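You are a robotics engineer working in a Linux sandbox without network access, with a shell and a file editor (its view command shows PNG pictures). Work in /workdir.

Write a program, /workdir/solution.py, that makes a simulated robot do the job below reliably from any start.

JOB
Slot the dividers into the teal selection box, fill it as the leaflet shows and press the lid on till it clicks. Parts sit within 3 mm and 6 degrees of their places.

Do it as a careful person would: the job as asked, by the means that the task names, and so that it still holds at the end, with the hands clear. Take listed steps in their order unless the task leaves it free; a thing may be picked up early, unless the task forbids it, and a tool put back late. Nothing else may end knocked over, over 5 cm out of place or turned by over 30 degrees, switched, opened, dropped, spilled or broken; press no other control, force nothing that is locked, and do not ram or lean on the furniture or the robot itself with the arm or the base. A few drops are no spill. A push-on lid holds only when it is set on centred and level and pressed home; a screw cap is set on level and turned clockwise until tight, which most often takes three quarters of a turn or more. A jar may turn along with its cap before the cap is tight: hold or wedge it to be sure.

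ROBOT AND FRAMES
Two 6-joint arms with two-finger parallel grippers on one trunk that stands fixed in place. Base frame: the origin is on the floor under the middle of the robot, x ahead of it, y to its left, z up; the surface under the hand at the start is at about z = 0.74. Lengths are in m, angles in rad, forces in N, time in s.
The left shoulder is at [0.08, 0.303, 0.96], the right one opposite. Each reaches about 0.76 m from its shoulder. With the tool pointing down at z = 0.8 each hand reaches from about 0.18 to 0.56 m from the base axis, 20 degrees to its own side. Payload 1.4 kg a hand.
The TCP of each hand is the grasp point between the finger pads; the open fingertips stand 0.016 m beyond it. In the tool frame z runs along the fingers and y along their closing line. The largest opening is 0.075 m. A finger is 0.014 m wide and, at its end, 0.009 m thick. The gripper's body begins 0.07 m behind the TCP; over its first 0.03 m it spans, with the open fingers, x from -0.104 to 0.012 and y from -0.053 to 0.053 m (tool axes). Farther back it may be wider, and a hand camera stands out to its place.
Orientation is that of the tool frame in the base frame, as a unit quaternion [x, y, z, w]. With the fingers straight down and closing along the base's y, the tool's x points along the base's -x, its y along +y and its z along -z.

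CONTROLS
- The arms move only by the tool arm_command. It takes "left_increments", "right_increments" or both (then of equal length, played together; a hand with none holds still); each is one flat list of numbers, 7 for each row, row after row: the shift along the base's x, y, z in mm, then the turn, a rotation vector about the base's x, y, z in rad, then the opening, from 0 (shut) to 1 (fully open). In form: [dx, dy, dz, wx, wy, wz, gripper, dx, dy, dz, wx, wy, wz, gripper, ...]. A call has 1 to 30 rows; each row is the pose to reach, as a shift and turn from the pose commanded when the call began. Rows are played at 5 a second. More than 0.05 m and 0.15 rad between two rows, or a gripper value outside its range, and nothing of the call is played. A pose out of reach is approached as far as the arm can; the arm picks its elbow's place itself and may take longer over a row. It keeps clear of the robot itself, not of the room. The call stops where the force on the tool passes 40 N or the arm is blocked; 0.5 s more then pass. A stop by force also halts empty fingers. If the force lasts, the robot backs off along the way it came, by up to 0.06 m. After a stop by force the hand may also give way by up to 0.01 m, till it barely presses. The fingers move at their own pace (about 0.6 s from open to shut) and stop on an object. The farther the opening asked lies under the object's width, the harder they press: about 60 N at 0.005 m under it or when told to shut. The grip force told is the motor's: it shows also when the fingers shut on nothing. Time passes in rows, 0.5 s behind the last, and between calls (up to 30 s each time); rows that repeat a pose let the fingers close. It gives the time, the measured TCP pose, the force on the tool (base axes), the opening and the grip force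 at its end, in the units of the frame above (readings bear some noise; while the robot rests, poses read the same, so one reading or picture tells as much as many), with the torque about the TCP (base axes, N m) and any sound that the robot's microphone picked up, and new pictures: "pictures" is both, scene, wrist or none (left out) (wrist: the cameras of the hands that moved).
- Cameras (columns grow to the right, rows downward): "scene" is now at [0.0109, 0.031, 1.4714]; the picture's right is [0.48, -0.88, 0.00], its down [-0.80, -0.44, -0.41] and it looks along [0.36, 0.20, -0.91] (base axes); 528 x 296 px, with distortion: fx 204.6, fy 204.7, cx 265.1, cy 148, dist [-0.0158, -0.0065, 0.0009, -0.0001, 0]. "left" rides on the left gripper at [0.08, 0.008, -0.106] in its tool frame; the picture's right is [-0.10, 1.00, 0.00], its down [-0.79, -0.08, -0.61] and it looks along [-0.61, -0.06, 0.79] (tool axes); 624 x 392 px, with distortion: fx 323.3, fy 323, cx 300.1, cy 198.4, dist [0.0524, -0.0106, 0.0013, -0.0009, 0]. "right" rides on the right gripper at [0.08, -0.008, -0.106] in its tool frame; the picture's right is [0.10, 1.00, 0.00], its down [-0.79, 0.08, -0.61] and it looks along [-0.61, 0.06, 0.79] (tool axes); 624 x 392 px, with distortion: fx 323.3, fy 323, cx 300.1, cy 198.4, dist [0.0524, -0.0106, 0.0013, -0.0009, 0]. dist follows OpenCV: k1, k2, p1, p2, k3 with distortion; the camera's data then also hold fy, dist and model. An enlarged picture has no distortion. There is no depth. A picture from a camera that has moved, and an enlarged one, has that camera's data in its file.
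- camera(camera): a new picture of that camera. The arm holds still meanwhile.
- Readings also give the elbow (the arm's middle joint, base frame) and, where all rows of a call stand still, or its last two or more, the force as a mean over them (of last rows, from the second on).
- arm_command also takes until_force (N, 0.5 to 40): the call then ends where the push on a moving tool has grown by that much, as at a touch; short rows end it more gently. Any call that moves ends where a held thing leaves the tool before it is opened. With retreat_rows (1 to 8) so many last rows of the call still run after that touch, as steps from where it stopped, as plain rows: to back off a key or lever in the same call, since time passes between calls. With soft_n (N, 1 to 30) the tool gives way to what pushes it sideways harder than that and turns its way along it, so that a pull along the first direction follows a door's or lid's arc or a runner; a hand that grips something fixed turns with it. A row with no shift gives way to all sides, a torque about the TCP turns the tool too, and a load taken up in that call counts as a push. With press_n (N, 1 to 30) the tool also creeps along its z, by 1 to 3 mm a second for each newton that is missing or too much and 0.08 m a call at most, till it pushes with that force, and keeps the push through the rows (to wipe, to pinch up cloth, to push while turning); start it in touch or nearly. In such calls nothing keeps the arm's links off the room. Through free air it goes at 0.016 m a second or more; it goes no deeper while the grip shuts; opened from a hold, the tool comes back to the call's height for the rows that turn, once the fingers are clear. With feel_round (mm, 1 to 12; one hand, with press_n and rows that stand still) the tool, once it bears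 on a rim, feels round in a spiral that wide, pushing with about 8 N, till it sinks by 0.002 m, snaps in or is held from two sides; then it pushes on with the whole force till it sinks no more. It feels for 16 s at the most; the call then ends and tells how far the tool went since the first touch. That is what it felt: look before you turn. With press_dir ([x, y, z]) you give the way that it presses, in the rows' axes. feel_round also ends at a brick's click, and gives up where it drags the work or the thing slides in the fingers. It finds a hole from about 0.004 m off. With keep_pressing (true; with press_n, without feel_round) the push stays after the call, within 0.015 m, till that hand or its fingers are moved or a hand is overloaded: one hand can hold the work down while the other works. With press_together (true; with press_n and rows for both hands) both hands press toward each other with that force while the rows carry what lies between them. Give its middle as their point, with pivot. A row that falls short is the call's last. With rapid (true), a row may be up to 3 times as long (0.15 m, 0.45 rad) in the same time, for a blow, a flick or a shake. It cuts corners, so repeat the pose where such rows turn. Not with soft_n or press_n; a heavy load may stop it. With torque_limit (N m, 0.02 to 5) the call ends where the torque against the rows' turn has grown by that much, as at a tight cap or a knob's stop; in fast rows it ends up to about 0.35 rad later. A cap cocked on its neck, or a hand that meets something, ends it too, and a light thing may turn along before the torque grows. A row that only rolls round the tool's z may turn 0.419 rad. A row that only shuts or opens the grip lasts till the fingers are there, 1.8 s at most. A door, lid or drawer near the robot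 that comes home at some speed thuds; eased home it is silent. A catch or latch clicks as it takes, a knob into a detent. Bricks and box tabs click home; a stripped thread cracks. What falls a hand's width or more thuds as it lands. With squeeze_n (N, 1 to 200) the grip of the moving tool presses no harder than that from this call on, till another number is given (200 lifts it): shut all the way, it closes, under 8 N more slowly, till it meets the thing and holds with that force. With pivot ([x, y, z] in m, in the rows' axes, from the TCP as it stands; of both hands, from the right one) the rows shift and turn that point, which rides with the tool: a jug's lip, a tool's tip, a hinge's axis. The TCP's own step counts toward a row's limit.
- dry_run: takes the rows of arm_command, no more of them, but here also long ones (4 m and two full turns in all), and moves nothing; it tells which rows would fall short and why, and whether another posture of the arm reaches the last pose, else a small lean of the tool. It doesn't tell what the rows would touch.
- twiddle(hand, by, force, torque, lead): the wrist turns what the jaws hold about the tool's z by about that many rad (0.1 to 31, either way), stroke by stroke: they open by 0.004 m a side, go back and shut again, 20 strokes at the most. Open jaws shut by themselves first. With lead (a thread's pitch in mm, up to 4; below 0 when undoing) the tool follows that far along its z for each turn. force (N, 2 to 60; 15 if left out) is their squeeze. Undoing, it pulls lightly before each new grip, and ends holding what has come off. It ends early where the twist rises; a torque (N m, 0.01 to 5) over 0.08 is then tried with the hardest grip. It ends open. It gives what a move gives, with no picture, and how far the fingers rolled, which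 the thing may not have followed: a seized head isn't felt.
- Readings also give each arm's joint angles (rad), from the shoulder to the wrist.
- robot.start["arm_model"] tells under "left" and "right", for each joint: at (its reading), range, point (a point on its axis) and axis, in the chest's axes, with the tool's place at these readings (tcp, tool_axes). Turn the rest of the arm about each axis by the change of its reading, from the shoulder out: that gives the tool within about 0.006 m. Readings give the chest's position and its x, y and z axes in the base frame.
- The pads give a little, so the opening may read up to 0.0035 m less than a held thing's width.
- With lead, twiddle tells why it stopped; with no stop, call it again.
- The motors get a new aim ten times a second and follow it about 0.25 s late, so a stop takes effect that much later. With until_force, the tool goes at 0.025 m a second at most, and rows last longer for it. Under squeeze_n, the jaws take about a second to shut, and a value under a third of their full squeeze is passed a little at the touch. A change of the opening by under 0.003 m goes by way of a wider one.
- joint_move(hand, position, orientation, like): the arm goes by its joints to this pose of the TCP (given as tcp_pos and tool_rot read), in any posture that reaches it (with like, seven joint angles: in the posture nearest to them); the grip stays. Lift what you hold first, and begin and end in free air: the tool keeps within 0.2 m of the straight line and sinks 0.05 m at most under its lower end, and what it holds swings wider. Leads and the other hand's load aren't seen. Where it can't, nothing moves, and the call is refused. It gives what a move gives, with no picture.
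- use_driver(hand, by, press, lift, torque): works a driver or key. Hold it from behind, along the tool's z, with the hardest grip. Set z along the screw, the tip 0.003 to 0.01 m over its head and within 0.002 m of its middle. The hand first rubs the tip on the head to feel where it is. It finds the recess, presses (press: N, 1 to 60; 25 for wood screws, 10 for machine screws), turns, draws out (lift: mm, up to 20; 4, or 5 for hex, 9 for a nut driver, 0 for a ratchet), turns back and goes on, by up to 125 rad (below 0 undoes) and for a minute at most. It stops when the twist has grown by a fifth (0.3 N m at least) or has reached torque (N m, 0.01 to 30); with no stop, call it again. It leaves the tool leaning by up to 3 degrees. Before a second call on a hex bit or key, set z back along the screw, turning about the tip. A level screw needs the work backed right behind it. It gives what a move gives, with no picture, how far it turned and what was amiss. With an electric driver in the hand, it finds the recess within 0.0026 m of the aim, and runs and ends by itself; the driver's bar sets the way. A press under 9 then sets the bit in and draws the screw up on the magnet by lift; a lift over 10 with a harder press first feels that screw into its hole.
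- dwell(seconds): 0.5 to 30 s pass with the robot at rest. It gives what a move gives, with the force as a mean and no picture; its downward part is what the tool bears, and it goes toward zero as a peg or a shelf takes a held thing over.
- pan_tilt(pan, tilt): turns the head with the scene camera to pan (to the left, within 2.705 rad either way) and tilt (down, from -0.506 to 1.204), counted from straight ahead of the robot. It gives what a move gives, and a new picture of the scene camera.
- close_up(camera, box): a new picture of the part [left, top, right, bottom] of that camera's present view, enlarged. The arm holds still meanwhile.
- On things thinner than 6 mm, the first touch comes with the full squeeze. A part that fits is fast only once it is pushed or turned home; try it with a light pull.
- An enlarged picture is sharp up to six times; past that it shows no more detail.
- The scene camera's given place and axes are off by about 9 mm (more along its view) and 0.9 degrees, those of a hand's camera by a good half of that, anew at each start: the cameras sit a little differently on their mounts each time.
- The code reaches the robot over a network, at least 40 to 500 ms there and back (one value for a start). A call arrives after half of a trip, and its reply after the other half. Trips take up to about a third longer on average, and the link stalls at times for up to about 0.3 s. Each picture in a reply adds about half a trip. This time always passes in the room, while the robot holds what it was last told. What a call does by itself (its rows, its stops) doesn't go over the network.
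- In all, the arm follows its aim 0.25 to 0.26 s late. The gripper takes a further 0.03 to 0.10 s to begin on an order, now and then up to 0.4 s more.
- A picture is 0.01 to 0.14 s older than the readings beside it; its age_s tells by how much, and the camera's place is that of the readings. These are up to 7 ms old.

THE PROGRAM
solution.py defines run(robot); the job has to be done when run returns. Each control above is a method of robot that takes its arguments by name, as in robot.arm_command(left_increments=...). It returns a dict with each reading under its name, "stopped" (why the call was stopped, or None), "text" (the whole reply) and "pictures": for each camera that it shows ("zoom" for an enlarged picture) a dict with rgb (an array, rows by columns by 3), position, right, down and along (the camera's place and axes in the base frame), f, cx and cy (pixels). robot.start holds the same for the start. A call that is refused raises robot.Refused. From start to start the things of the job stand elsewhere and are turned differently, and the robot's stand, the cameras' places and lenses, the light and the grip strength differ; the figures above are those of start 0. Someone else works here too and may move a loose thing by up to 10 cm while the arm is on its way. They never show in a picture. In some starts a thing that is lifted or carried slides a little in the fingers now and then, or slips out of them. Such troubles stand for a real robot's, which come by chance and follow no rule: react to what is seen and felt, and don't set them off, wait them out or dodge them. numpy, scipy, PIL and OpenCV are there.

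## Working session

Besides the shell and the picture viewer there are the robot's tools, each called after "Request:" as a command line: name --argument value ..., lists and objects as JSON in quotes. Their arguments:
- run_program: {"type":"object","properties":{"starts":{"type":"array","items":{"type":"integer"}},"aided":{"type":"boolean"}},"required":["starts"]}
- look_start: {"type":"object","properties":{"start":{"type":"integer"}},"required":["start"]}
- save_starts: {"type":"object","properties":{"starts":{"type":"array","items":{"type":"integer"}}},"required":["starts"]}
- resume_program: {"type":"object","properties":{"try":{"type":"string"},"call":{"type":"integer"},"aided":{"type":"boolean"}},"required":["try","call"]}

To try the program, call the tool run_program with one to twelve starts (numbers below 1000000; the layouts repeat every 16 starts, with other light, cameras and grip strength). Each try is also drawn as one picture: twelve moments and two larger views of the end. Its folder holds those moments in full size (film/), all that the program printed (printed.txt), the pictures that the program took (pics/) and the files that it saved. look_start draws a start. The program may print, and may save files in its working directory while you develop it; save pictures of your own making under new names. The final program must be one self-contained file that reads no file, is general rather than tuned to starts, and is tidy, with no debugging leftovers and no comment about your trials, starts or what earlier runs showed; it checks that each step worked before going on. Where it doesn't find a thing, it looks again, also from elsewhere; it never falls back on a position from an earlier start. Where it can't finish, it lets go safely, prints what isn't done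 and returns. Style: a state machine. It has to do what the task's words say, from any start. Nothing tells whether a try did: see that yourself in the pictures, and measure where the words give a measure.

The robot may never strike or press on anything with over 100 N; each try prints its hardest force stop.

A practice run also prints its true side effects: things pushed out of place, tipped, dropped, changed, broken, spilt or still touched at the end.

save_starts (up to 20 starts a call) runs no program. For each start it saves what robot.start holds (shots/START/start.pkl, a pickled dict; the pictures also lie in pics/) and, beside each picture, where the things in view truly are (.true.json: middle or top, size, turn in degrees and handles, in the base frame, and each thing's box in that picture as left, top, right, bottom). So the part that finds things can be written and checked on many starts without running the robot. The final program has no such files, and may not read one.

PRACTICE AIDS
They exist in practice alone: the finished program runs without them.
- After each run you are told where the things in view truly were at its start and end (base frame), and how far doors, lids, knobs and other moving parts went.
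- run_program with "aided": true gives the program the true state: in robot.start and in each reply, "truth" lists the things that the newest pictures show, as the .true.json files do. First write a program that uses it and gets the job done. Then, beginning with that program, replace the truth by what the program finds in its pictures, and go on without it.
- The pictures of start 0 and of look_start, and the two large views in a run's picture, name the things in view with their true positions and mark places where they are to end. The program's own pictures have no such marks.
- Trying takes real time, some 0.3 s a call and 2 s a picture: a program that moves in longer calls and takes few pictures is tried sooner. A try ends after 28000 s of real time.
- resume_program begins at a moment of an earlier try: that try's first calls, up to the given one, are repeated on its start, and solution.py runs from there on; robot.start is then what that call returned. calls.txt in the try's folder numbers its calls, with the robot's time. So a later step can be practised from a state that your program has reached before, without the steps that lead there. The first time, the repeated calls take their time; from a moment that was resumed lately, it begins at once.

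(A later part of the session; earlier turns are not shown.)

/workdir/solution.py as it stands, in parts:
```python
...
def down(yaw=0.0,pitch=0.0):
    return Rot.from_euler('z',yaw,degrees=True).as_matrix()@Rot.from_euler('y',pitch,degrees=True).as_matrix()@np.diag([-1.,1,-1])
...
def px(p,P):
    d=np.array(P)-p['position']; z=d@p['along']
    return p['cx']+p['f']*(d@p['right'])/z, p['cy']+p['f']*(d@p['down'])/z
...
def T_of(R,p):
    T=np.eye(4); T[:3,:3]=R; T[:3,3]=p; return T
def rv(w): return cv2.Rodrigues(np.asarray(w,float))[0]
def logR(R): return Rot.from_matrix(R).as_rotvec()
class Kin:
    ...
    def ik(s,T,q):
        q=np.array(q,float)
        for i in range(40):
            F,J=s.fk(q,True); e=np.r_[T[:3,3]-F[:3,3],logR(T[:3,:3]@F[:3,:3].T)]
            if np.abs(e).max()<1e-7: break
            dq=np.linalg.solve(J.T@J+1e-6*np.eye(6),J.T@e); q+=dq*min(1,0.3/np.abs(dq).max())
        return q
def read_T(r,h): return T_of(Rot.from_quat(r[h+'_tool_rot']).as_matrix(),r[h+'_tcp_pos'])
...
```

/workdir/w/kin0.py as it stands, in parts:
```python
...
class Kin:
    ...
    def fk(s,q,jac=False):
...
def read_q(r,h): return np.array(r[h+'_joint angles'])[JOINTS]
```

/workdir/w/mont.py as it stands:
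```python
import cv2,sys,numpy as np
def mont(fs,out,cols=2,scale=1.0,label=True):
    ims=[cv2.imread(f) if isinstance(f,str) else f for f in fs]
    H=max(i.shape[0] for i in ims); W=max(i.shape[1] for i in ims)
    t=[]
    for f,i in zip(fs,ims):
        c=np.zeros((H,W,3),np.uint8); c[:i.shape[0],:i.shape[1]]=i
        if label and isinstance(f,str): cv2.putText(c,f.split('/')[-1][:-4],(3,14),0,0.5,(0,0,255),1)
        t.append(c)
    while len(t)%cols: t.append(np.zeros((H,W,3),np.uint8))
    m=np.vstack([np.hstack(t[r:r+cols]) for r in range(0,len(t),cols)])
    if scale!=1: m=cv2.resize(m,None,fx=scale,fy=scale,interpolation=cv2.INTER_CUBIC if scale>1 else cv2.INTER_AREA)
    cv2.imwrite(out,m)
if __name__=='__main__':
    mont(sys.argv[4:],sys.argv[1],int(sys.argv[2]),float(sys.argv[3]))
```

```bash
cd /workdir; cat w/lib0.py w/kin0.py > w/base0.py; cat > w/an1.py <<'E'
from base0 import *
import sys
st,rec=pickle.load(open(sys.argv[1],'rb')); K=Kin(st,'right')
np.set_printoptions(precision=1,suppress=True,linewidth=200,formatter={'float':lambda v:'%6.1f'%v})
q00=rec[0][1]
for i,(tag,qc,r) in enumerate(rec):
    q=read_q(r,'right'); T,J=K.fk(q,True)
    tau=J.T@np.r_[r['right_contact_force'],r['right_ft_torque']]
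    if i<3 or i%2==0 or i>77: print(i,tag[:4].ljust(4),'%6.1f'%((qc-q00)[0]*1000),'q',(q-q00)*1000,'qc-q',(qc-q)*1000,'tau*10',tau*10,'fk',(T[:3,3]-r['right_tcp_pos'])*1000)
E
cd w; python3 an1.py ../runs/006_start0/log.pkl
```

```text
0 go      0.0 q [   3.4  -16.1  -11.3   33.7   14.3   23.3] qc-q [  -3.4   16.1   11.3  -33.7  -14.3  -23.3] tau*10 [  -0.5  -10.2   -7.2    1.1   -0.5    0.7] fk [  -0.2    0.3   -0.1]
1 hold    0.0 q [   2.4  -16.1  -11.3   21.7   14.3   12.3] qc-q [  -2.4   16.1   11.3  -21.7  -14.3  -12.3] tau*10 [  -2.3  -12.1  -11.0   -1.5    0.7    1.2] fk [  -0.2    0.1   -0.0]
2 s       2.0 q [   3.4  -16.1  -10.3   21.7   14.3   12.3] qc-q [  -1.4   18.1   12.3  -17.7  -10.3   -8.3] tau*10 [   0.8  -12.4   -7.1    2.3   -0.9    0.6] fk [  -0.2    0.0   -0.0]
4 s       6.0 q [   5.4  -15.1   -6.3   21.7   16.3   12.3] qc-q [   0.6   21.1   12.3   -9.7   -4.3   -0.3] tau*10 [  -2.8   -7.8   -2.9    3.2    1.2   -0.1] fk [  -0.4   -0.1   -0.3]
6 s      10.0 q [   7.4  -11.1   -6.3   22.7   17.3   14.3] qc-q [   2.6   21.1   16.3   -2.7    2.7    5.7] tau*10 [  -1.5   -8.3   -2.3    3.5   -0.3   -0.7] fk [  -0.3    0.1   -0.3]
8 s      14.0 q [   7.4  -10.1   -1.3   24.7   17.3   17.3] qc-q [   6.6   24.1   15.3    3.3   10.7   10.7] tau*10 [  -2.4  -11.9   -8.6   -0.1   -0.4   -0.6] fk [  -0.2    0.1    0.0]
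10 s      18.0 q [   9.4   -1.1    3.7   26.7   19.3   21.3] qc-q [   8.6   19.1   14.3    9.3   16.7   14.7] tau*10 [  -2.8   -7.3   -6.1   -1.6    0.7   -1.0] fk [  -0.1    0.5    0.1]
12 s      22.0 q [  14.4   -1.1    7.7   26.7   24.3   30.3] qc-q [   7.6   23.1   14.3   17.3   19.7   13.7] tau*10 [  -4.1   -9.6   -4.0    2.1    0.6   -1.6] fk [  -0.2    0.5    0.1]
14 s      26.0 q [  19.4   -1.1   12.7   28.7   35.3   37.3] qc-q [   6.6   27.1   13.3   23.3   16.7   14.7] tau*10 [  -3.0   -8.5   -3.7    1.5    0.2   -1.1] fk [   0.2   -0.2    0.4]
16 s      30.0 q [  21.4    5.9   14.7   35.7   38.3   45.3] qc-q [   8.6   24.1   15.3   24.3   21.7   14.7] tau*10 [  -0.6   -7.8   -2.6    2.2   -0.6   -1.4] fk [  -0.1    0.2    0.1]
18 s      34.0 q [  24.4    7.9   22.7   40.7   47.3   51.3] qc-q [   9.6   26.1   11.3   27.3   20.7   16.7] tau*10 [  -5.3   -5.4    1.3    4.1    1.8   -1.7] fk [  -0.0    0.1   -0.2]
20 s      38.0 q [  28.4   16.9   22.7   52.7   54.3   63.3] qc-q [   9.6   21.1   15.3   23.3   21.7   12.7] tau*10 [  -2.4   -8.9   -2.3    3.1    0.0   -1.6] fk [   0.6    0.3    0.2]
22 s      42.0 q [  33.4   16.9   31.7   57.7   64.3   66.3] qc-q [   8.6   25.1   10.3   26.3   19.7   17.7] tau*10 [  -5.1   -8.9   -6.0   -0.6    1.6   -1.5] fk [   0.3    0.3    0.5]
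24 s      42.0 q [  38.4   17.9   33.7   62.7   71.3   75.3] qc-q [   3.6   24.1    8.3   21.3   12.7    8.7] tau*10 [  -2.9   -9.6   -4.1    2.2    0.3   -0.8] fk [  -0.1    0.0   -0.2]
26 s      38.0 q [  37.4   19.9   33.7   62.7   71.3   75.3] qc-q [   0.6   18.1    4.3   13.3    4.7    0.7] tau*10 [  -3.2   -2.2    7.0    7.9    1.3   -1.2] fk [  -0.2    0.3   -0.1]
28 s      34.0 q [  33.4   19.9   33.7   62.7   70.3   75.3] qc-q [   0.6   14.1    0.3    5.3   -2.3   -7.3] tau*10 [   1.0    4.9   12.3    8.0   -0.2   -0.2] fk [   0.0   -0.3   -0.2]
30 s      30.0 q [  33.4   19.9   33.7   62.7   68.3   72.3] qc-q [  -3.4   10.1   -3.7   -2.7   -8.3  -12.3] tau*10 [   1.6    2.4   13.9   11.7   -0.5   -0.0] fk [  -0.3    0.0   -0.1]
32 s      26.0 q [  31.4   19.9   31.7   61.7   68.3   63.3] qc-q [  -5.4    6.1   -5.7   -9.7  -16.3  -11.3] tau*10 [   3.9    0.0    7.2    7.4   -1.5    0.4] fk [   0.4   -0.0    0.0]
34 s      22.0 q [  28.4   19.9   31.7   61.7   61.3   58.3] qc-q [  -6.4    2.1   -9.7  -17.7  -17.3  -14.3] tau*10 [   4.4    4.1   12.4    9.9   -0.8    0.3] fk [  -0.2    0.5   -0.0]
36 s      18.0 q [  26.4   17.9   31.7   59.7   56.3   47.3] qc-q [  -8.4    0.1  -13.7  -23.7  -20.3  -11.3] tau*10 [   4.7    7.5   12.5    7.9   -0.8    0.1] fk [   0.0    0.4    0.4]
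38 s      14.0 q [  23.4   17.9   29.7   52.7   50.3   42.3] qc-q [  -9.4   -3.9  -15.7  -24.7  -22.3  -14.3] tau*10 [   3.1    8.3   15.4    9.8   -0.3    0.0] fk [   0.6    0.2    0.7]
40 s      10.0 q [  21.4   17.9   29.7   41.7   42.3   31.3] qc-q [ -11.4   -7.9  -19.7  -21.7  -22.3  -11.3] tau*10 [   7.2   14.5   21.0   11.0   -2.0    0.4] fk [  -0.1    0.5    0.1]
42 s       6.0 q [  12.4   17.9   28.7   29.7   29.3   21.3] qc-q [  -6.4  -11.9  -22.7  -17.7  -17.3   -9.3] tau*10 [   1.4   11.9   13.0    5.4    1.1    0.5] fk [   0.0    0.1   -0.0]
44 s       2.0 q [  10.4   16.9   24.7   24.7   24.3   16.3] qc-q [  -8.4  -14.9  -22.7  -20.7  -20.3  -12.3] tau*10 [   2.6   10.6   12.6    5.9   -0.1    0.6] fk [   0.1   -0.1    0.1]
46 s      -2.0 q [   7.4   16.9   14.7   17.7   17.3    9.3] qc-q [  -9.4  -18.9  -16.7  -21.7  -21.3  -13.3] tau*10 [   0.8   10.3   10.4    4.0    0.6    0.8] fk [   0.4    0.1    0.0]
48 s      -6.0 q [   2.4   16.9   14.7    7.7    7.3    0.3] qc-q [  -8.4  -22.9  -20.7  -19.7  -19.3  -12.3] tau*10 [   3.8    8.3    3.9   -1.1   -0.4    1.0] fk [  -0.1    0.1   -0.4]
50 s     -10.0 q [  -1.6   14.9   10.7   -1.3    2.3   -6.7] qc-q [  -8.4  -24.9  -20.7  -18.7  -22.3  -13.3] tau*10 [   1.8   13.3    6.1   -2.1    0.9    0.8] fk [   0.4    0.1    0.2]
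52 s     -14.0 q [  -4.6   14.9    9.7   -5.3   -4.7  -11.7] qc-q [  -9.4  -28.9  -23.7  -22.7  -23.3  -16.3] tau*10 [   0.6   10.8    6.9   -0.0    0.9    1.1] fk [  -0.3   -0.3   -0.1]
54 s     -14.0 q [  -4.6   14.9    5.7  -15.3  -10.7  -16.7] qc-q [  -9.4  -28.9  -19.7  -12.7  -17.3  -11.3] tau*10 [   3.8    8.1   -3.0   -7.7   -0.2    1.4] fk [  -0.3    0.3   -0.3]
56 s     -10.0 q [  -4.6   14.9    5.7  -13.3   -8.7  -15.7] qc-q [  -5.4  -24.9  -15.7   -6.7  -11.3   -4.3] tau*10 [   2.2   14.9   13.5    3.3    0.7   -0.4] fk [  -0.1   -0.0   -0.4]
58 s      -6.0 q [  -4.6   14.9    3.7  -13.3   -8.7  -15.7] qc-q [  -1.4  -20.9   -9.7    1.3   -3.3    3.7] tau*10 [  -0.1    5.3   -2.3   -5.5    0.6    0.7] fk [   0.1    0.2   -0.0]
60 s      -2.0 q [  -3.6   14.9    3.7  -12.3   -8.7  -15.7] qc-q [   1.6  -16.9   -5.7    8.3    4.7   11.7] tau*10 [   0.9    4.7    2.0   -1.2    0.3   -0.3] fk [   0.4    0.6    0.0]
62 s       2.0 q [  -1.6   14.9    3.7   -8.3   -6.7   -8.7] qc-q [   3.6  -12.9   -1.7   12.3   10.7   12.7] tau*10 [  -0.8    4.8    2.7   -1.5    0.3   -0.6] fk [  -0.1   -0.1    0.1]
64 s       6.0 q [   2.4   14.9    3.7   -8.3   -4.7   -3.7] qc-q [   3.6   -8.9    2.3   20.3   16.7   15.7] tau*10 [  -3.5   -3.0  -13.8  -12.3    0.9   -0.2] fk [  -0.1    0.3    0.4]
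66 s      10.0 q [   2.4   14.9    3.7   -5.3    0.3    5.3] qc-q [   7.6   -4.9    6.3   25.3   19.7   14.7] tau*10 [  -2.1   -3.6  -10.9   -9.0   -0.1   -0.6] fk [   0.3    0.4    0.2]
68 s      14.0 q [   7.4   14.9    5.7   -1.3   10.3   10.3] qc-q [   6.6   -0.9    8.3   29.3   17.7   17.7] tau*10 [  -3.3  -10.3  -15.5   -9.0    0.1   -0.1] fk [  -0.2    0.2    0.2]
70 s      18.0 q [  10.4   14.9    7.7    8.7   17.3   26.3] qc-q [   7.6    3.1   10.3   27.3   18.7    9.7] tau*10 [  -2.5   -9.0  -19.2  -13.5   -0.3    0.4] fk [   0.2   -0.1    0.3]
72 s      22.0 q [  12.4   16.9    7.7   19.7   24.3   33.3] qc-q [   9.6    5.1   14.3   24.3   19.7   10.7] tau*10 [  -8.3   -8.6  -13.6   -8.3    2.4   -0.8] fk [   0.2    0.2   -0.3]
74 s      26.0 q [  16.4   16.9   17.7   24.7   31.3   40.3] qc-q [   9.6    9.1    8.3   27.3   20.7   11.7] tau*10 [  -5.2   -8.6  -10.7   -5.4    1.1   -0.6] fk [  -0.1   -0.1   -0.3]
76 s      30.0 q [  21.4   16.9   19.7   35.7   40.3   45.3] qc-q [   8.6   13.1   10.3   24.3   19.7   14.7] tau*10 [  -1.3   -5.9   -2.3    0.6   -0.6   -0.7] fk [  -0.4   -0.1    0.3]
78 hold   32.0 q [  23.4   16.9   19.7   40.7   42.3   52.3] qc-q [   8.6   15.1   12.3   23.3   21.7   11.7] tau*10 [  -1.6   -9.8   -9.4   -3.4   -0.4   -0.6] fk [   0.0    0.3    0.4]
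79 hold   32.0 q [  23.4   17.9   21.7   40.7   42.3   52.3] qc-q [   8.6   14.1   10.3   23.3   21.7   11.7] tau*10 [  -6.1   -6.4   -7.3   -3.5    1.7   -0.8] fk [  -0.3    0.0   -0.2]
80 big   -18.0 q [ -15.6   12.9    2.7   35.7   36.3   30.3] qc-q [  -2.4  -30.9  -20.7  -21.7  -22.3  -16.3] tau*10 [  -2.6   13.7    9.1    0.1    2.2    0.6] fk [   0.2   -0.0    0.2]
81 hold  -18.0 q [ -15.6   12.9    2.7   35.7   33.3   26.3] qc-q [  -2.4  -30.9  -20.7  -21.7  -19.3  -12.3] tau*10 [   1.9   15.4    8.1   -2.1    0.4    1.3] fk [  -0.3   -0.2   -0.1]
82 tiny  -18.5 q [ -15.6   12.9   -4.3   35.7   33.3   26.3] qc-q [  -2.9  -31.4  -14.2  -22.7  -20.3  -13.3] tau*10 [   2.8   13.4   10.5    1.3    0.5    0.7] fk [  -0.2   -0.4   -0.1]
83 tiny  -19.0 q [ -15.6   12.9   -4.3   35.7   33.3   26.3] qc-q [  -3.4  -31.9  -14.7  -23.7  -21.3  -14.3] tau*10 [   5.0   14.8   10.2    0.4   -0.7    1.6] fk [  -0.3   -0.6   -0.2]
84 tiny  -19.5 q [ -15.6   12.9   -6.3   33.7   29.3   26.3] qc-q [  -3.9  -32.4  -13.2  -22.7  -18.3  -15.3] tau*10 [   2.5    9.7    1.1   -4.7   -0.0    1.3] fk [   0.1    0.1    0.1]
85 tiny  -20.0 q [ -15.6   10.9   -6.3   33.7   29.3   26.3] qc-q [  -4.4  -30.9  -13.7  -23.7  -19.3  -16.3] tau*10 [   3.6   12.3    5.1   -2.6   -0.2    1.6] fk [   0.2    0.2    0.7]
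86 tiny  -20.5 q [ -15.6   10.9   -6.3   35.7   29.3   26.3] qc-q [  -4.9  -31.4  -14.2  -26.7  -20.3  -17.3] tau*10 [  -0.8    9.3    8.7    2.9    1.7    0.3] fk [  -0.3   -0.1    0.6]
87 tiny  -21.0 q [ -15.6   10.9   -6.3   33.7   26.3   24.3] qc-q [  -5.4  -31.9  -14.7  -25.7  -18.3  -16.3] tau*10 [   3.5   14.3    8.9   -0.4   -0.2    1.5] fk [  -0.2    0.1    0.4]
88 big    29.0 q [  24.4   16.9    0.7   47.7   42.3   42.3] qc-q [   4.6   12.1   28.3   10.3   15.7   15.7] tau*10 [  -2.8  -14.8  -15.7   -5.9   -0.3   -0.2] fk [   0.1   -0.1   -0.3]
89 hold   29.0 q [  24.4   16.9    5.7   47.7   42.3   42.3] qc-q [   4.6   12.1   23.3   10.3   15.7   15.7] tau*10 [  -1.7   -9.6  -10.9   -4.7   -0.5   -0.2] fk [   0.3    0.2   -0.2]
90 tiny   29.5 q [  24.4   16.9    7.7   47.7   42.3   42.3] qc-q [   5.1   12.6   21.8   11.3   16.7   16.7] tau*10 [  -2.5   -7.2   -5.2   -0.6    0.4   -0.7] fk [  -0.0   -0.2   -0.5]
91 tiny   30.0 q [  24.4   16.9    9.7   47.7   43.3   47.3] qc-q [   5.6   13.1   20.3   12.3   16.7   12.7] tau*10 [  -3.9  -11.1  -12.0   -4.5    0.3   -0.7] fk [   0.1   -0.1   -0.2]
92 tiny   30.5 q [  24.4   16.9   15.7   47.7   43.3   47.3] qc-q [   6.1   13.6   14.8   13.3   17.7   13.7] tau*10 [  -2.7   -9.3  -12.6   -6.4    0.1   -0.2] fk [   0.1   -0.0   -0.3]
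93 tiny   31.0 q [  24.4   16.9   15.7   47.7   45.3   51.3] qc-q [   6.6   14.1   15.3   14.3   16.7   10.7] tau*10 [  -0.7   -1.8    5.5    5.5    0.3   -1.6] fk [   0.2    0.1   -0.1]
94 tiny   31.5 q [  26.4   16.9   15.7   47.7   45.3   52.3] qc-q [   5.1   14.6   15.8   15.3   17.7   10.7] tau*10 [  -1.1   -5.0    1.7    4.2   -0.3   -0.9] fk [  -0.1    0.5    0.0]
95 tiny   32.0 q [  26.4   16.9   15.7   47.7   45.3   54.3] qc-q [   5.6   15.1   16.3   16.3   18.7    9.7] tau*10 [  -2.4   -5.4   -0.4    2.7    0.4   -1.2] fk [   0.0    0.6    0.0]
96 big   -18.0 q [  -6.6   12.9   -1.3   40.7   38.3   35.3] qc-q [ -11.4  -30.9  -16.7  -26.7  -24.3  -21.3] tau*10 [   1.1   12.0    8.9    1.2    0.8    1.0] fk [  -0.1    0.5    0.1]
97 hold  -18.0 q [  -8.6   12.9   -3.3   38.7   35.3   31.3] qc-q [  -9.4  -30.9  -14.7  -24.7  -21.3  -17.3] tau*10 [   0.3   10.9    8.3    1.3    1.0    0.9] fk [   0.4    0.0    0.1]
98 tiny  -18.5 q [  -8.6   12.9   -3.3   38.7   35.3   30.3] qc-q [  -9.9  -31.4  -15.2  -25.7  -22.3  -17.3] tau*10 [   2.8   12.1   14.1    6.4    0.3    0.2] fk [   0.2   -0.0    0.0]
99 tiny  -19.0 q [  -8.6   12.9   -3.3   38.7   31.3   26.3] qc-q [ -10.4  -31.9  -15.7  -26.7  -19.3  -14.3] tau*10 [   3.8   11.7    8.5    1.1   -0.6    1.3] fk [  -0.3    0.3   -0.1]
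100 tiny  -19.5 q [  -8.6   10.9   -6.3   38.7   31.3   24.3] qc-q [ -10.9  -30.4  -13.2  -27.7  -20.3  -13.3] tau*10 [   2.3   15.5   14.4    4.1    0.9    0.3] fk [  -0.0    0.2    0.4]
101 tiny  -20.0 q [  -9.6   10.9   -6.3   36.7   28.3   24.3] qc-q [ -10.4  -30.9  -13.7  -26.7  -18.3  -14.3] tau*10 [   4.2   13.2   10.9    2.4   -0.1    0.9] fk [  -0.1    0.3    0.2]
102 tiny  -20.5 q [ -13.6   10.9  -10.3   36.7   26.3   24.3] qc-q [  -6.9  -31.4  -10.2  -27.7  -17.3  -15.3] tau*10 [   2.3   18.2   15.7    3.3    0.8    0.6] fk [   0.6    0.3    0.4]
103 tiny  -21.0 q [ -13.6   10.9  -10.3   35.7   22.3   21.3] qc-q [  -7.4  -31.9  -10.7  -27.7  -14.3  -13.3] tau*10 [   3.2   10.7    4.8   -2.1    0.3    0.8] fk [   0.1    0.4    0.3]
104 big    29.0 q [  24.4   14.9    2.7   43.7   36.3   42.3] qc-q [   4.6   14.1   26.3   14.3   21.7   15.7] tau*10 [   0.5  -11.4  -11.1   -3.7   -1.5   -0.4] fk [  -0.1   -0.2   -0.2]
105 hold   29.0 q [  24.4   14.9    3.7   45.7   42.3   47.3] qc-q [   4.6   14.1   25.3   12.3   15.7   10.7] tau*10 [  -2.9  -11.3  -10.0   -2.6    0.1   -0.7] fk [   0.1   -0.2    0.4]
106 tiny   29.5 q [  24.4   14.9    7.7   45.7   42.3   49.3] qc-q [   5.1   14.6   21.8   13.3   16.7    9.7] tau*10 [   0.1  -10.7  -11.0   -4.0   -1.6   -0.5] fk [  -0.3   -0.5    0.1]
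107 tiny   30.0 q [  24.4   14.9    7.7   45.7   42.3   49.3] qc-q [   5.6   15.1   22.3   14.3   17.7   10.7] tau*10 [   1.0   -7.2   -7.5   -3.1   -1.2   -0.6] fk [  -0.2   -0.5    0.2]
108 tiny   30.5 q [  26.4   16.9   10.7   45.7   42.3   52.3] qc-q [   4.1   13.6   19.8   15.3   18.7    8.7] tau*10 [   0.8   -7.1   -3.8    0.4   -1.5   -1.1] fk [  -0.2    0.2   -0.2]
109 tiny   31.0 q [  26.4   16.9   10.7   45.7   43.3   54.3] qc-q [   4.6   14.1   20.3   16.3   18.7    7.7] tau*10 [  -2.6   -8.6   -5.6   -0.2    0.4   -1.1] fk [  -0.0    0.2   -0.1]
110 tiny   31.5 q [  26.4   16.9   10.7   48.7   45.3   52.3] qc-q [   5.1   14.6   20.8   14.3   17.7   10.7] tau*10 [  -4.7   -5.8    3.2    6.2    0.9   -2.0] fk [   0.3    0.2    0.1]
111 tiny   32.0 q [  26.4   16.9   12.7   48.7   45.3   52.3] qc-q [   5.6   15.1   19.3   15.3   18.7   11.7] tau*10 [  -0.9   -6.2   -5.0   -1.3   -1.1   -0.3] fk [  -0.1   -0.0   -0.2]
```

```bash
cd /workdir; cat w/base0.py > solution.py; cat >> solution.py <<'E'
def run(robot):
    h='right'; K=Kin(robot.start,h); rng=np.random.default_rng(0)
    qc=K.q0.copy(); rec=[]
    def cmd(qs,tag):
        nonlocal qc
        T0=K.fk(qc); rows=[]
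        for q in qs:
            T=K.fk(q); rows+=list((T[:3,3]-T0[:3,3])*1000)+list(logR(T[:3,:3]@T0[:3,:3].T))+[1.0]
        r=robot.arm_command(right_increments=[float(v) for v in rows],pictures='none',rapid=True); qc=np.array(qs[-1])
        rec.append((tag,qc.copy(),r)); return r
    q1=K.ik(T_of(down(0),[0.36,-0.08,0.86]),qc)
    cmd([qc+(q1-qc)*k/6 for k in range(1,7)],'go')
    d=np.array([8.5,26,16,24,20,14])*1e-3
    sg=np.array([1,1,-1,1,1,1])
    for i in range(14):
        qt=q1+rng.uniform(-1,1,6)*0.006*(i>3)
        B=sg*(2*d+0.025)
        cmd([qt-B/2,qt-B,qt-B,qt-B/2,qt,qt],'A')
        if i%3==0: cmd([qt]*4,'Ah')
    for i in range(14):
        qt=q1+rng.uniform(-1,1,6)*0.006*(i>3)
        B=sg*(2*d+0.025)
        cmd([qt-B/2,qt-B,qt-B]+[qt-sg*0.025*k/8 for k in range(8,-1,-1)],'S')
    for i in range(14):
        qt=q1+rng.uniform(-1,1,6)*0.006
        n=20
        cmd([qt+sg*d*(-1)**k*(2.4-1.6*k/n) for k in range(n)]+[qt],'D')
    for i in range(14):
        qt=q1+rng.uniform(-1,1,6)*0.006
        n=14
        cmd([qt+sg*d*(-1)**k*(1.8-1.0*k/n) for k in range(n) for _ in range(2)]+[qt],'E')
    for amp in (1.0,1.3,1.6,1.9):
      for s in (1,1,1,-1,-1,-1):
        q=read_q(rec[-1][2],h)
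        cmd([q,q+s*sg*d*amp,q],'P%.1f'%(amp*s))
    pickle.dump((robot.start,rec),open('log.pkl','wb'))
E
cat > w/an2.py <<'E'
from base0 import *
import sys
st,rec=pickle.load(open(sys.argv[1],'rb')); K=Kin(st,'right')
np.set_printoptions(precision=1,suppress=True,linewidth=200,formatter={'float':lambda v:'%6.1f'%v})
G={}
for i,(tag,qc,r) in enumerate(rec):
    q=read_q(r,'right'); T=K.fk(qc)
    e=np.r_[(q-qc)*1000,(r['right_tcp_pos']-T[:3,3])*1000]
    G.setdefault(tag,[]).append(e)
    if tag[0]=='P' or (len(sys.argv)>2 and len(G[tag])<6): print(tag,e)
for k,v in G.items():
    if k[0]!='P': print(k,'mean',np.mean(v,0),'\n   sd ',np.std(v,0))
E
```

```text
(no output)
```

Request:
run_program --starts '[0,3]'

```text
start 0: the program ran to its end; ended at 262 s after 86 calls; force stops 0; side effects: none; picture: runs/007_start0/film.png
truly, at the start (base frame, m): 
truly, at the end (base frame, m):

start 3: the program ran to its end; ended at 264 s after 86 calls; force stops 0; side effects: none; picture: runs/007_start3/film.png
truly, at the start (base frame, m): 
truly, at the end (base frame, m):
```

```bash
cd /workdir/w; python3 an2.py ../runs/007_start0/log.pkl v; python3 an2.py ../runs/007_start3/log.pkl | grep -v ^P
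```

```text
go [   0.4  -25.0  -10.7   35.0   14.3   23.3   -1.4   -2.6   11.4]
A [  -4.6  -25.0   23.3  -23.0  -17.7  -11.7    0.4    0.9    3.8]
Ah [  -4.6  -25.0   21.3  -23.0  -15.7   -9.7    0.4    0.8    3.8]
A [  -4.6  -25.0   23.3  -25.0  -17.7   -9.7    0.4    1.0    3.7]
A [  -8.6  -21.0   19.3  -25.0  -17.7  -13.7    1.7    0.2    3.0]
A [  -1.6  -26.0   21.3  -26.0  -15.7   -9.7    0.9    1.9    4.5]
Ah [  -1.6  -26.0   21.3  -26.0  -13.7   -8.7    1.1    1.9    4.4]
A [  -6.0  -26.6   24.4  -24.7  -15.9  -17.5    0.8    0.2    3.8]
Ah [  -3.4  -23.7   18.1  -19.2  -16.6   -7.5    0.5    1.5    4.8]
Ah [  -2.6  -32.8   31.9  -28.5  -17.5   -8.3   -1.3    0.9    4.0]
Ah [  -5.9  -30.5   28.3  -29.1  -19.1  -12.6    0.5    0.2    3.9]
S [  -8.6  -26.0   24.3  -25.0  -18.7   -9.7    1.0    0.1    3.9]
S [  -9.6  -28.0   23.3  -25.0  -20.7  -15.7    1.4    0.0    4.7]
S [  -8.6  -25.0   19.3  -21.0  -20.7  -15.7    1.2   -0.1    4.3]
S [  -8.6  -23.0   19.3  -19.0  -18.7  -11.7    1.2    0.0    3.9]
S [  -6.1  -25.8   23.0  -22.3  -20.3  -10.9   -0.2    0.0    3.7]
D [  -1.2    8.9    4.2   -5.9   -1.5    0.1   -0.6   -0.3   -3.8]
D [   0.8    5.2    1.3    1.5    0.2   -2.7   -1.2   -0.8   -2.1]
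D [  -0.9    8.0    4.6    1.0    2.7    2.3   -2.2   -1.9   -4.1]
D [   1.6    5.1   -0.4    4.1    6.0    0.0   -0.8   -1.2   -1.5]
D [   0.1    9.9    1.6    2.2    4.2    0.1   -1.1   -1.5   -3.4]
E [  -0.5   -0.4    7.5   -3.0    2.8   -1.7   -1.3   -1.9   -1.6]
E [  -0.1    3.5    1.8    2.2    1.7   -0.4   -0.8   -1.0   -1.2]
E [   0.0    3.0    4.8   -2.3   -0.6   -0.7   -1.2   -1.0   -2.3]
E [  -0.5    0.8    7.7   -0.4    1.5   -2.5   -1.6   -1.7   -1.9]
E [  -0.7    0.9   11.6   -5.6    0.3    0.3   -2.2   -1.5   -2.6]
P1.0 [   0.0    0.0    0.0    2.0    2.0    0.0   -0.2   -0.4    0.0]
P1.0 [   0.0    0.0    0.0   -2.0    0.0    0.0    0.4   -0.1   -0.1]
P1.0 [   0.0    0.0    0.0    0.0    0.0    0.0    0.1   -0.3   -0.0]
P-1.0 [   0.0    0.0    0.0    0.0   -2.0    0.0    0.4   -0.2    0.1]
P-1.0 [   0.0    0.0    0.0   -1.0    2.0    0.0    0.4   -0.2   -0.1]
P-1.0 [   0.0    0.0    0.0    1.0   -2.0    0.0   -0.0   -0.4    0.0]
P1.3 [   0.0    0.0    0.0    0.0    2.0    0.0   -0.1   -0.3   -0.2]
P1.3 [   0.0    0.0    0.0    0.0    0.0    0.0    0.1   -0.5   -0.1]
P1.3 [  -1.0    0.0    0.0    0.0    0.0    0.0    0.1   -0.7   -0.1]
P-1.3 [   0.0    0.0    0.0    0.0    0.0   -1.0    0.3   -0.3   -0.1]
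P-1.3 [   0.0    0.0    0.0    0.0    0.0    0.0    0.3   -0.2   -0.1]
P-1.3 [   0.0    0.0    0.0    0.0    0.0    0.0   -0.1    0.1   -0.1]
P1.6 [   1.0    5.0   -4.0    4.0    2.0    1.0   -0.1   -0.2   -1.2]
P1.6 [  -1.0    2.0    0.0    2.0    3.0    0.0   -0.5   -1.4   -1.1]
P1.6 [   0.0    0.0    0.0    1.0    2.0    2.0   -0.1   -0.7   -0.4]
P-1.6 [   0.0    0.0    0.0   -3.0   -2.0   -3.0    0.6   -0.3   -0.4]
P-1.6 [  -2.0    0.0    6.0   -2.0   -1.0   -4.0   -1.0   -1.3   -1.3]
P-1.6 [   0.0    0.0    1.0   -2.0    0.0   -2.0    0.3   -0.2   -0.4]
P1.9 [   0.0    5.0   -3.0    7.0    3.0    2.0   -0.8   -1.4   -1.1]
P1.9 [   0.0    2.0    0.0    4.0    4.0    2.0   -0.9   -0.9   -0.9]
P1.9 [   2.0    2.0    0.0    3.0    3.0    3.0   -0.6   -0.5   -0.6]
P-1.9 [   0.0    0.0    0.0   -1.0   -5.0   -3.0   -0.1    0.6    0.4]
P-1.9 [   1.0    0.0    5.0   -2.0   -4.0   -2.0   -1.1    0.3   -0.6]
P-1.9 [   0.0   -2.0    5.0   -4.0   -3.0   -2.0   -0.4   -0.1   -0.6]
go mean [   0.4  -25.0  -10.7   35.0   14.3   23.3   -1.4   -2.6   11.4] 
   sd  [   0.0    0.0    0.0    0.0    0.0    0.0    0.0    0.0    0.0]
A mean [  -5.2  -26.3   23.0  -24.7  -17.6  -12.8    0.6    0.9    4.1] 
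   sd  [   1.9    2.7    4.4    2.8    1.6    2.4    0.6    0.6    0.5]
Ah mean [  -3.6  -27.6   24.2  -25.1  -16.5   -9.4    0.2    1.1    4.2] 
   sd  [   1.5    3.5    5.1    3.7    1.8    1.8    0.8    0.6    0.4]
S mean [  -8.5  -25.0   21.6  -22.8  -19.8  -13.8    1.0   -0.0    4.0] 
   sd  [   0.9    2.5    2.8    2.7    1.0    2.0    0.6    0.2    0.5]
D mean [  -0.5    7.0    1.8    2.0    2.6   -0.3   -1.2   -1.7   -2.9] 
   sd  [   1.5    1.7    2.6    2.8    1.9    1.3    0.4    0.6    0.7]
E mean [  -1.0    2.9    4.2   -0.6    0.6   -0.6   -1.1   -1.2   -1.9] 
   sd  [   1.1    2.5    3.8    2.9    0.9    0.9    0.5    0.5    0.7]
go mean [  -9.2  -23.5   26.8   27.9  -17.7  -21.2  -10.6   -8.2    4.0] 
   sd  [   0.0    0.0    0.0    0.0    0.0    0.0    0.0    0.0    0.0]
A mean [  -5.6  -23.9   23.9  -23.4  -19.6  -18.8   -0.2    0.7    3.1] 
   sd  [   1.2    2.5    3.1    2.9    1.8    1.3    0.4    0.3    0.6]
Ah mean [  -5.5  -24.9   24.7  -24.3  -19.7  -17.1   -0.3    0.7    3.2] 
   sd  [   0.9    3.4    3.2    2.2    1.6    1.2    0.3    0.2    0.6]
S mean [  -8.7  -27.1   26.9  -27.0  -19.7  -18.3    0.4   -0.3    3.4] 
   sd  [   1.0    2.0    2.4    2.3    1.5    1.8    0.3    0.3    0.3]
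D mean [   0.8    6.7    3.0    1.2    3.8    1.4   -1.6   -1.0   -3.0] 
   sd  [   1.3    2.1    2.8    2.8    2.2    2.2    0.5    0.6    0.8]
E mean [  -0.4    1.9    3.9   -0.3    0.1   -0.7   -1.1   -0.8   -1.7] 
   sd  [   0.8    1.3    2.0    1.0    0.6    0.9    0.4    0.4    0.4]
```

```bash
cd /workdir; cat > w/arm0.py <<'E'
class Dev:
    def __init__(s,robot):
        s.r=robot; s.last=dict(robot.start); s.log=[]
        st=robot.start
        s.K={h:Kin(st,h) for h in('left','right')}
        s.qc={h:s.K[h].q0.copy() for h in s.K}; s.g={h:1.0 for h in s.K}
    def T(s,h): return read_T(s.last,h)
    def cmd(s,h,qs,g=None,**kw):
        K=s.K[h]
        if g is not None: s.g[h]=g
        for i in range(0,len(qs),30):
            T0=K.fk(s.qc[h]); rows=[]
            for q in qs[i:i+30]:
                T=K.fk(q); rows+=list((T[:3,3]-T0[:3,3])*1000)+list(logR(T[:3,:3]@T0[:3,:3].T))+[s.g[h]]
            r=s.r.arm_command(**{h+'_increments':[float(v) for v in rows]},pictures='none',**kw)
            s.qc[h]=np.array(q); s.last.update(r)
            extra=[l for l in r['text'].split('\n') if not l.startswith(('left_','right_','chest','head','clock','left joints','right joints'))]
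            if extra or r['stopped']: print('  !',r['stopped'],extra)
        return r
    def line(s,h,T,step=0.03):
        K=s.K[h]; q=s.qc[h]; T0=K.fk(q); w=logR(T[:3,:3]@T0[:3,:3].T); d=T[:3,3]-T0[:3,3]
        n=max(1,int(np.ceil(max(np.linalg.norm(d)/step,np.linalg.norm(w)/0.12)))); qs=[]
        for k in range(1,n+1):
            q=K.ik(T_of(rv(w*k/n)@T0[:3,:3],T0[:3,3]+d*k/n),q); qs.append(q)
        return qs
    def go(s,h,p,R,fine=False,step=0.03,**kw):
        T=T_of(R,p); qs=s.line(h,T,step); qt=qs[-1]
        if fine:
            d=np.array([8.5,26,20,24,20,14])*1e-3
            qs+=[qt+d*(-1)**k*(1.7-0.9*k/6) for k in range(6) for _ in range(2)]+[qt]
            kw['rapid']=True
        r=s.cmd(h,qs+[qt],**kw)
        M=s.T(h); print('go',h,np.round(p,3),'err',np.round((M[:3,3]-p)*1000,1),np.round(np.degrees(logR(M[:3,:3]@R.T)),1),'q',np.round(qt,2))
        return r
    def pic(s,c,tag=''):
        r=s.r.camera(camera=c); s.log.append((tag,dict(s.last,**r))); return r['pictures'][c]
    def zoom(s,c,box,tag=''):
        r=s.r.close_up(camera=c,box=[int(b) for b in box]); s.log.append((tag,dict(s.last,**r))); return r['pictures']['zoom']
    def zoom_at(s,c,u,v,k,tag=''):
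        W,H=(528,296) if c=='scene' else (624,392)
        w,h=W/k/2,H/k/2; u=np.clip(u,w,W-w); v=np.clip(v,h,H-h)
        return s.zoom(c,[round(u-w),round(v-h),round(u+w),round(v+h)],tag)
    def save(s): pickle.dump((s.r.start,s.log),open('log.pkl','wb'))
E
cat w/base0.py w/arm0.py > solution.py; cat >> solution.py <<'E'
def run(robot):
    x=Dev(robot); h='right'
    bx=np.array([0.39,-0.015,0])
    x.go(h,[0.40,-0.03,0.83],down(0,-20),fine=True)
    p=x.pic(h)
    for P in ([0.078,0.026,0.762],[0.078,-0.026,0.762],[0.026,0.078,0.762],[-0.026,0.078,0.762]):
        x.zoom_at(h,*px(p,bx+P),6)
    x.go(h,[0.33,-0.04,0.85],down(0,5),fine=True)
    p=x.pic(h)
    for P in ([-0.078,0.078,0.785],[-0.078,-0.078,0.785],[-0.078,-0.026,0.775],[-0.026,0.078,0.762]):
        x.zoom_at(h,*px(p,bx+P),5)
    x.go(h,[0.33,-0.04,0.88],down(0,0))
    x.go(h,[0.27,-0.27,0.81],down(0,-25),fine=True)
    p=x.pic(h)
    for P in ([0.285,-0.28+0.075,0.759],[0.285,-0.28-0.075,0.759],[0.285,-0.28+0.026,0.765],[0.351,-0.28+0.026,0.759]):
        x.zoom_at(h,*px(p,P),5)
    x.go(h,[0.30,-0.25,0.88],down(0,0))
    x.go(h,[0.47,-0.24,0.80],down(0,-25),fine=True)
    p=x.pic(h)
    for P in ([0.52,-0.245,0.76],[0.435,-0.25,0.745],[0.46,-0.14,0.745],[0.43,-0.31,0.745]):
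        x.zoom_at(h,*px(p,P),4)
    x.save()
E
```

```text
(no output)
```

Request:
run_program --starts '[1]'

```text
start 1: the program ran to its end; ended at 26 s after 26 calls; force stops 0; side effects: none; picture: runs/008_start1/film.png
truly, at the start (base frame, m): cream divider middle [0.285, -0.28, 0.759], turned -89.0 degrees; cream divider middle [0.318, -0.279, 0.759], turned -89.0 degrees; cream divider middle [0.351, -0.279, 0.759], turned -89.0 degrees; cream divider middle [0.384, -0.278, 0.759], turned -89.0 degrees; raspberry brownie middle [0.369, 0.183, 0.759], turned -102.0 degrees; toffee brownie middle [0.407, 0.32, 0.759], turned -109.0 degrees; toffee brownie middle [0.474, 0.29, 0.759], turned -138.0 degrees; toffee brownie middle [0.553, 0.28, 0.759], turned -107.0 degrees; toffee brownie middle [0.535, 0.212, 0.759], turned -102.0 degrees; pistachio blondie middle [0.388, 0.252, 0.759], turned -109.0 degrees; pistachio blondie middle [0.461, 0.232, 0.759], turned -104.0 degrees; pistachio blondie middle [0.443, 0.163, 0.759], turned -107.0 degrees; pistachio blondie middle [0.516, 0.143, 0.759], turned -102.0 degrees; clear lid middle [0.52, -0.245, 0.756], turned -165.0 degrees; pink tip cover middle [0.346, 0.51, 0.761], turned -90.0 degrees; teal selection box middle [0.39, -0.015, 0.765], turned -90.0 degrees
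truly, at the end (base frame, m): cream divider middle [0.285, -0.28, 0.759], turned -89.0 degrees; cream divider middle [0.318, -0.279, 0.759], turned -89.0 degrees; cream divider middle [0.351, -0.279, 0.759], turned -89.0 degrees; cream divider middle [0.384, -0.278, 0.759], turned -89.0 degrees; raspberry brownie middle [0.369, 0.183, 0.759], turned -102.0 degrees; toffee brownie middle [0.407, 0.32, 0.759], turned -109.0 degrees; toffee brownie middle [0.474, 0.29, 0.759], turned -138.0 degrees; toffee brownie middle [0.553, 0.28, 0.759], turned -107.0 degrees; toffee brownie middle [0.535, 0.212, 0.759], turned -102.0 degrees; pistachio blondie middle [0.388, 0.252, 0.759], turned -109.0 degrees; pistachio blondie middle [0.461, 0.232, 0.759], turned -104.0 degrees; pistachio blondie middle [0.443, 0.163, 0.759], turned -107.0 degrees; pistachio blondie middle [0.516, 0.143, 0.759], turned -102.0 degrees; clear lid middle [0.52, -0.245, 0.756], turned -165.0 degrees; divider rack middle [0.335, -0.279, 0.748], turned -89.0 degrees; pink tip cover middle [0.346, 0.51, 0.761], turned -90.0 degrees
go right [ 0.4  -0.03  0.83] err [2.2 1.4 1.3] [ 0.2 -0.3 -0.2] q [0.69 0.61 1.62 0.64 1.79 0.66]
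go right [ 0.33 -0.04  0.85] err [-1.6  0.2 -2.5] [-0.2  0.4  0.1] q [0.67 0.67 1.46 1.07 1.52 0.67]
go right [ 0.33 -0.04  0.88] err [ 2.6  2.2 -7.3] [0.7 1.4 0.5] q [0.69 0.57 1.49 1.08 1.57 0.69]
go right [ 0.27 -0.27  0.81] err [-2.5 -0.3 -1.1] [ 0.1  0.  -0.1] q [ 0.17 -0.2   2.77  0.15  1.64  0.15]
go right [ 0.3  -0.25  0.88] err [ 3.5 -5.4 -1.1] [-0.9 -1.9  0.5] q [0.17 0.14 2.08 0.92 1.57 0.17]
go right [ 0.47 -0.24  0.8 ] err [-3.5 -1.8 -4.3] [-0.2  0.9 -0. ] q [0.16 0.52 1.93 0.25 1.64 0.14]
```

```bash
cd /workdir/runs/008_start1/pics; python3 /workdir/w/mont.py /workdir/w/a.png 3 1 $(ls *.png | grep -v 000_ | head -10);  python3 /workdir/w/mont.py /workdir/w/b.png 3 1 $(ls *.png | grep -v 000_ | tail -10)
```

```text
(no output)
```

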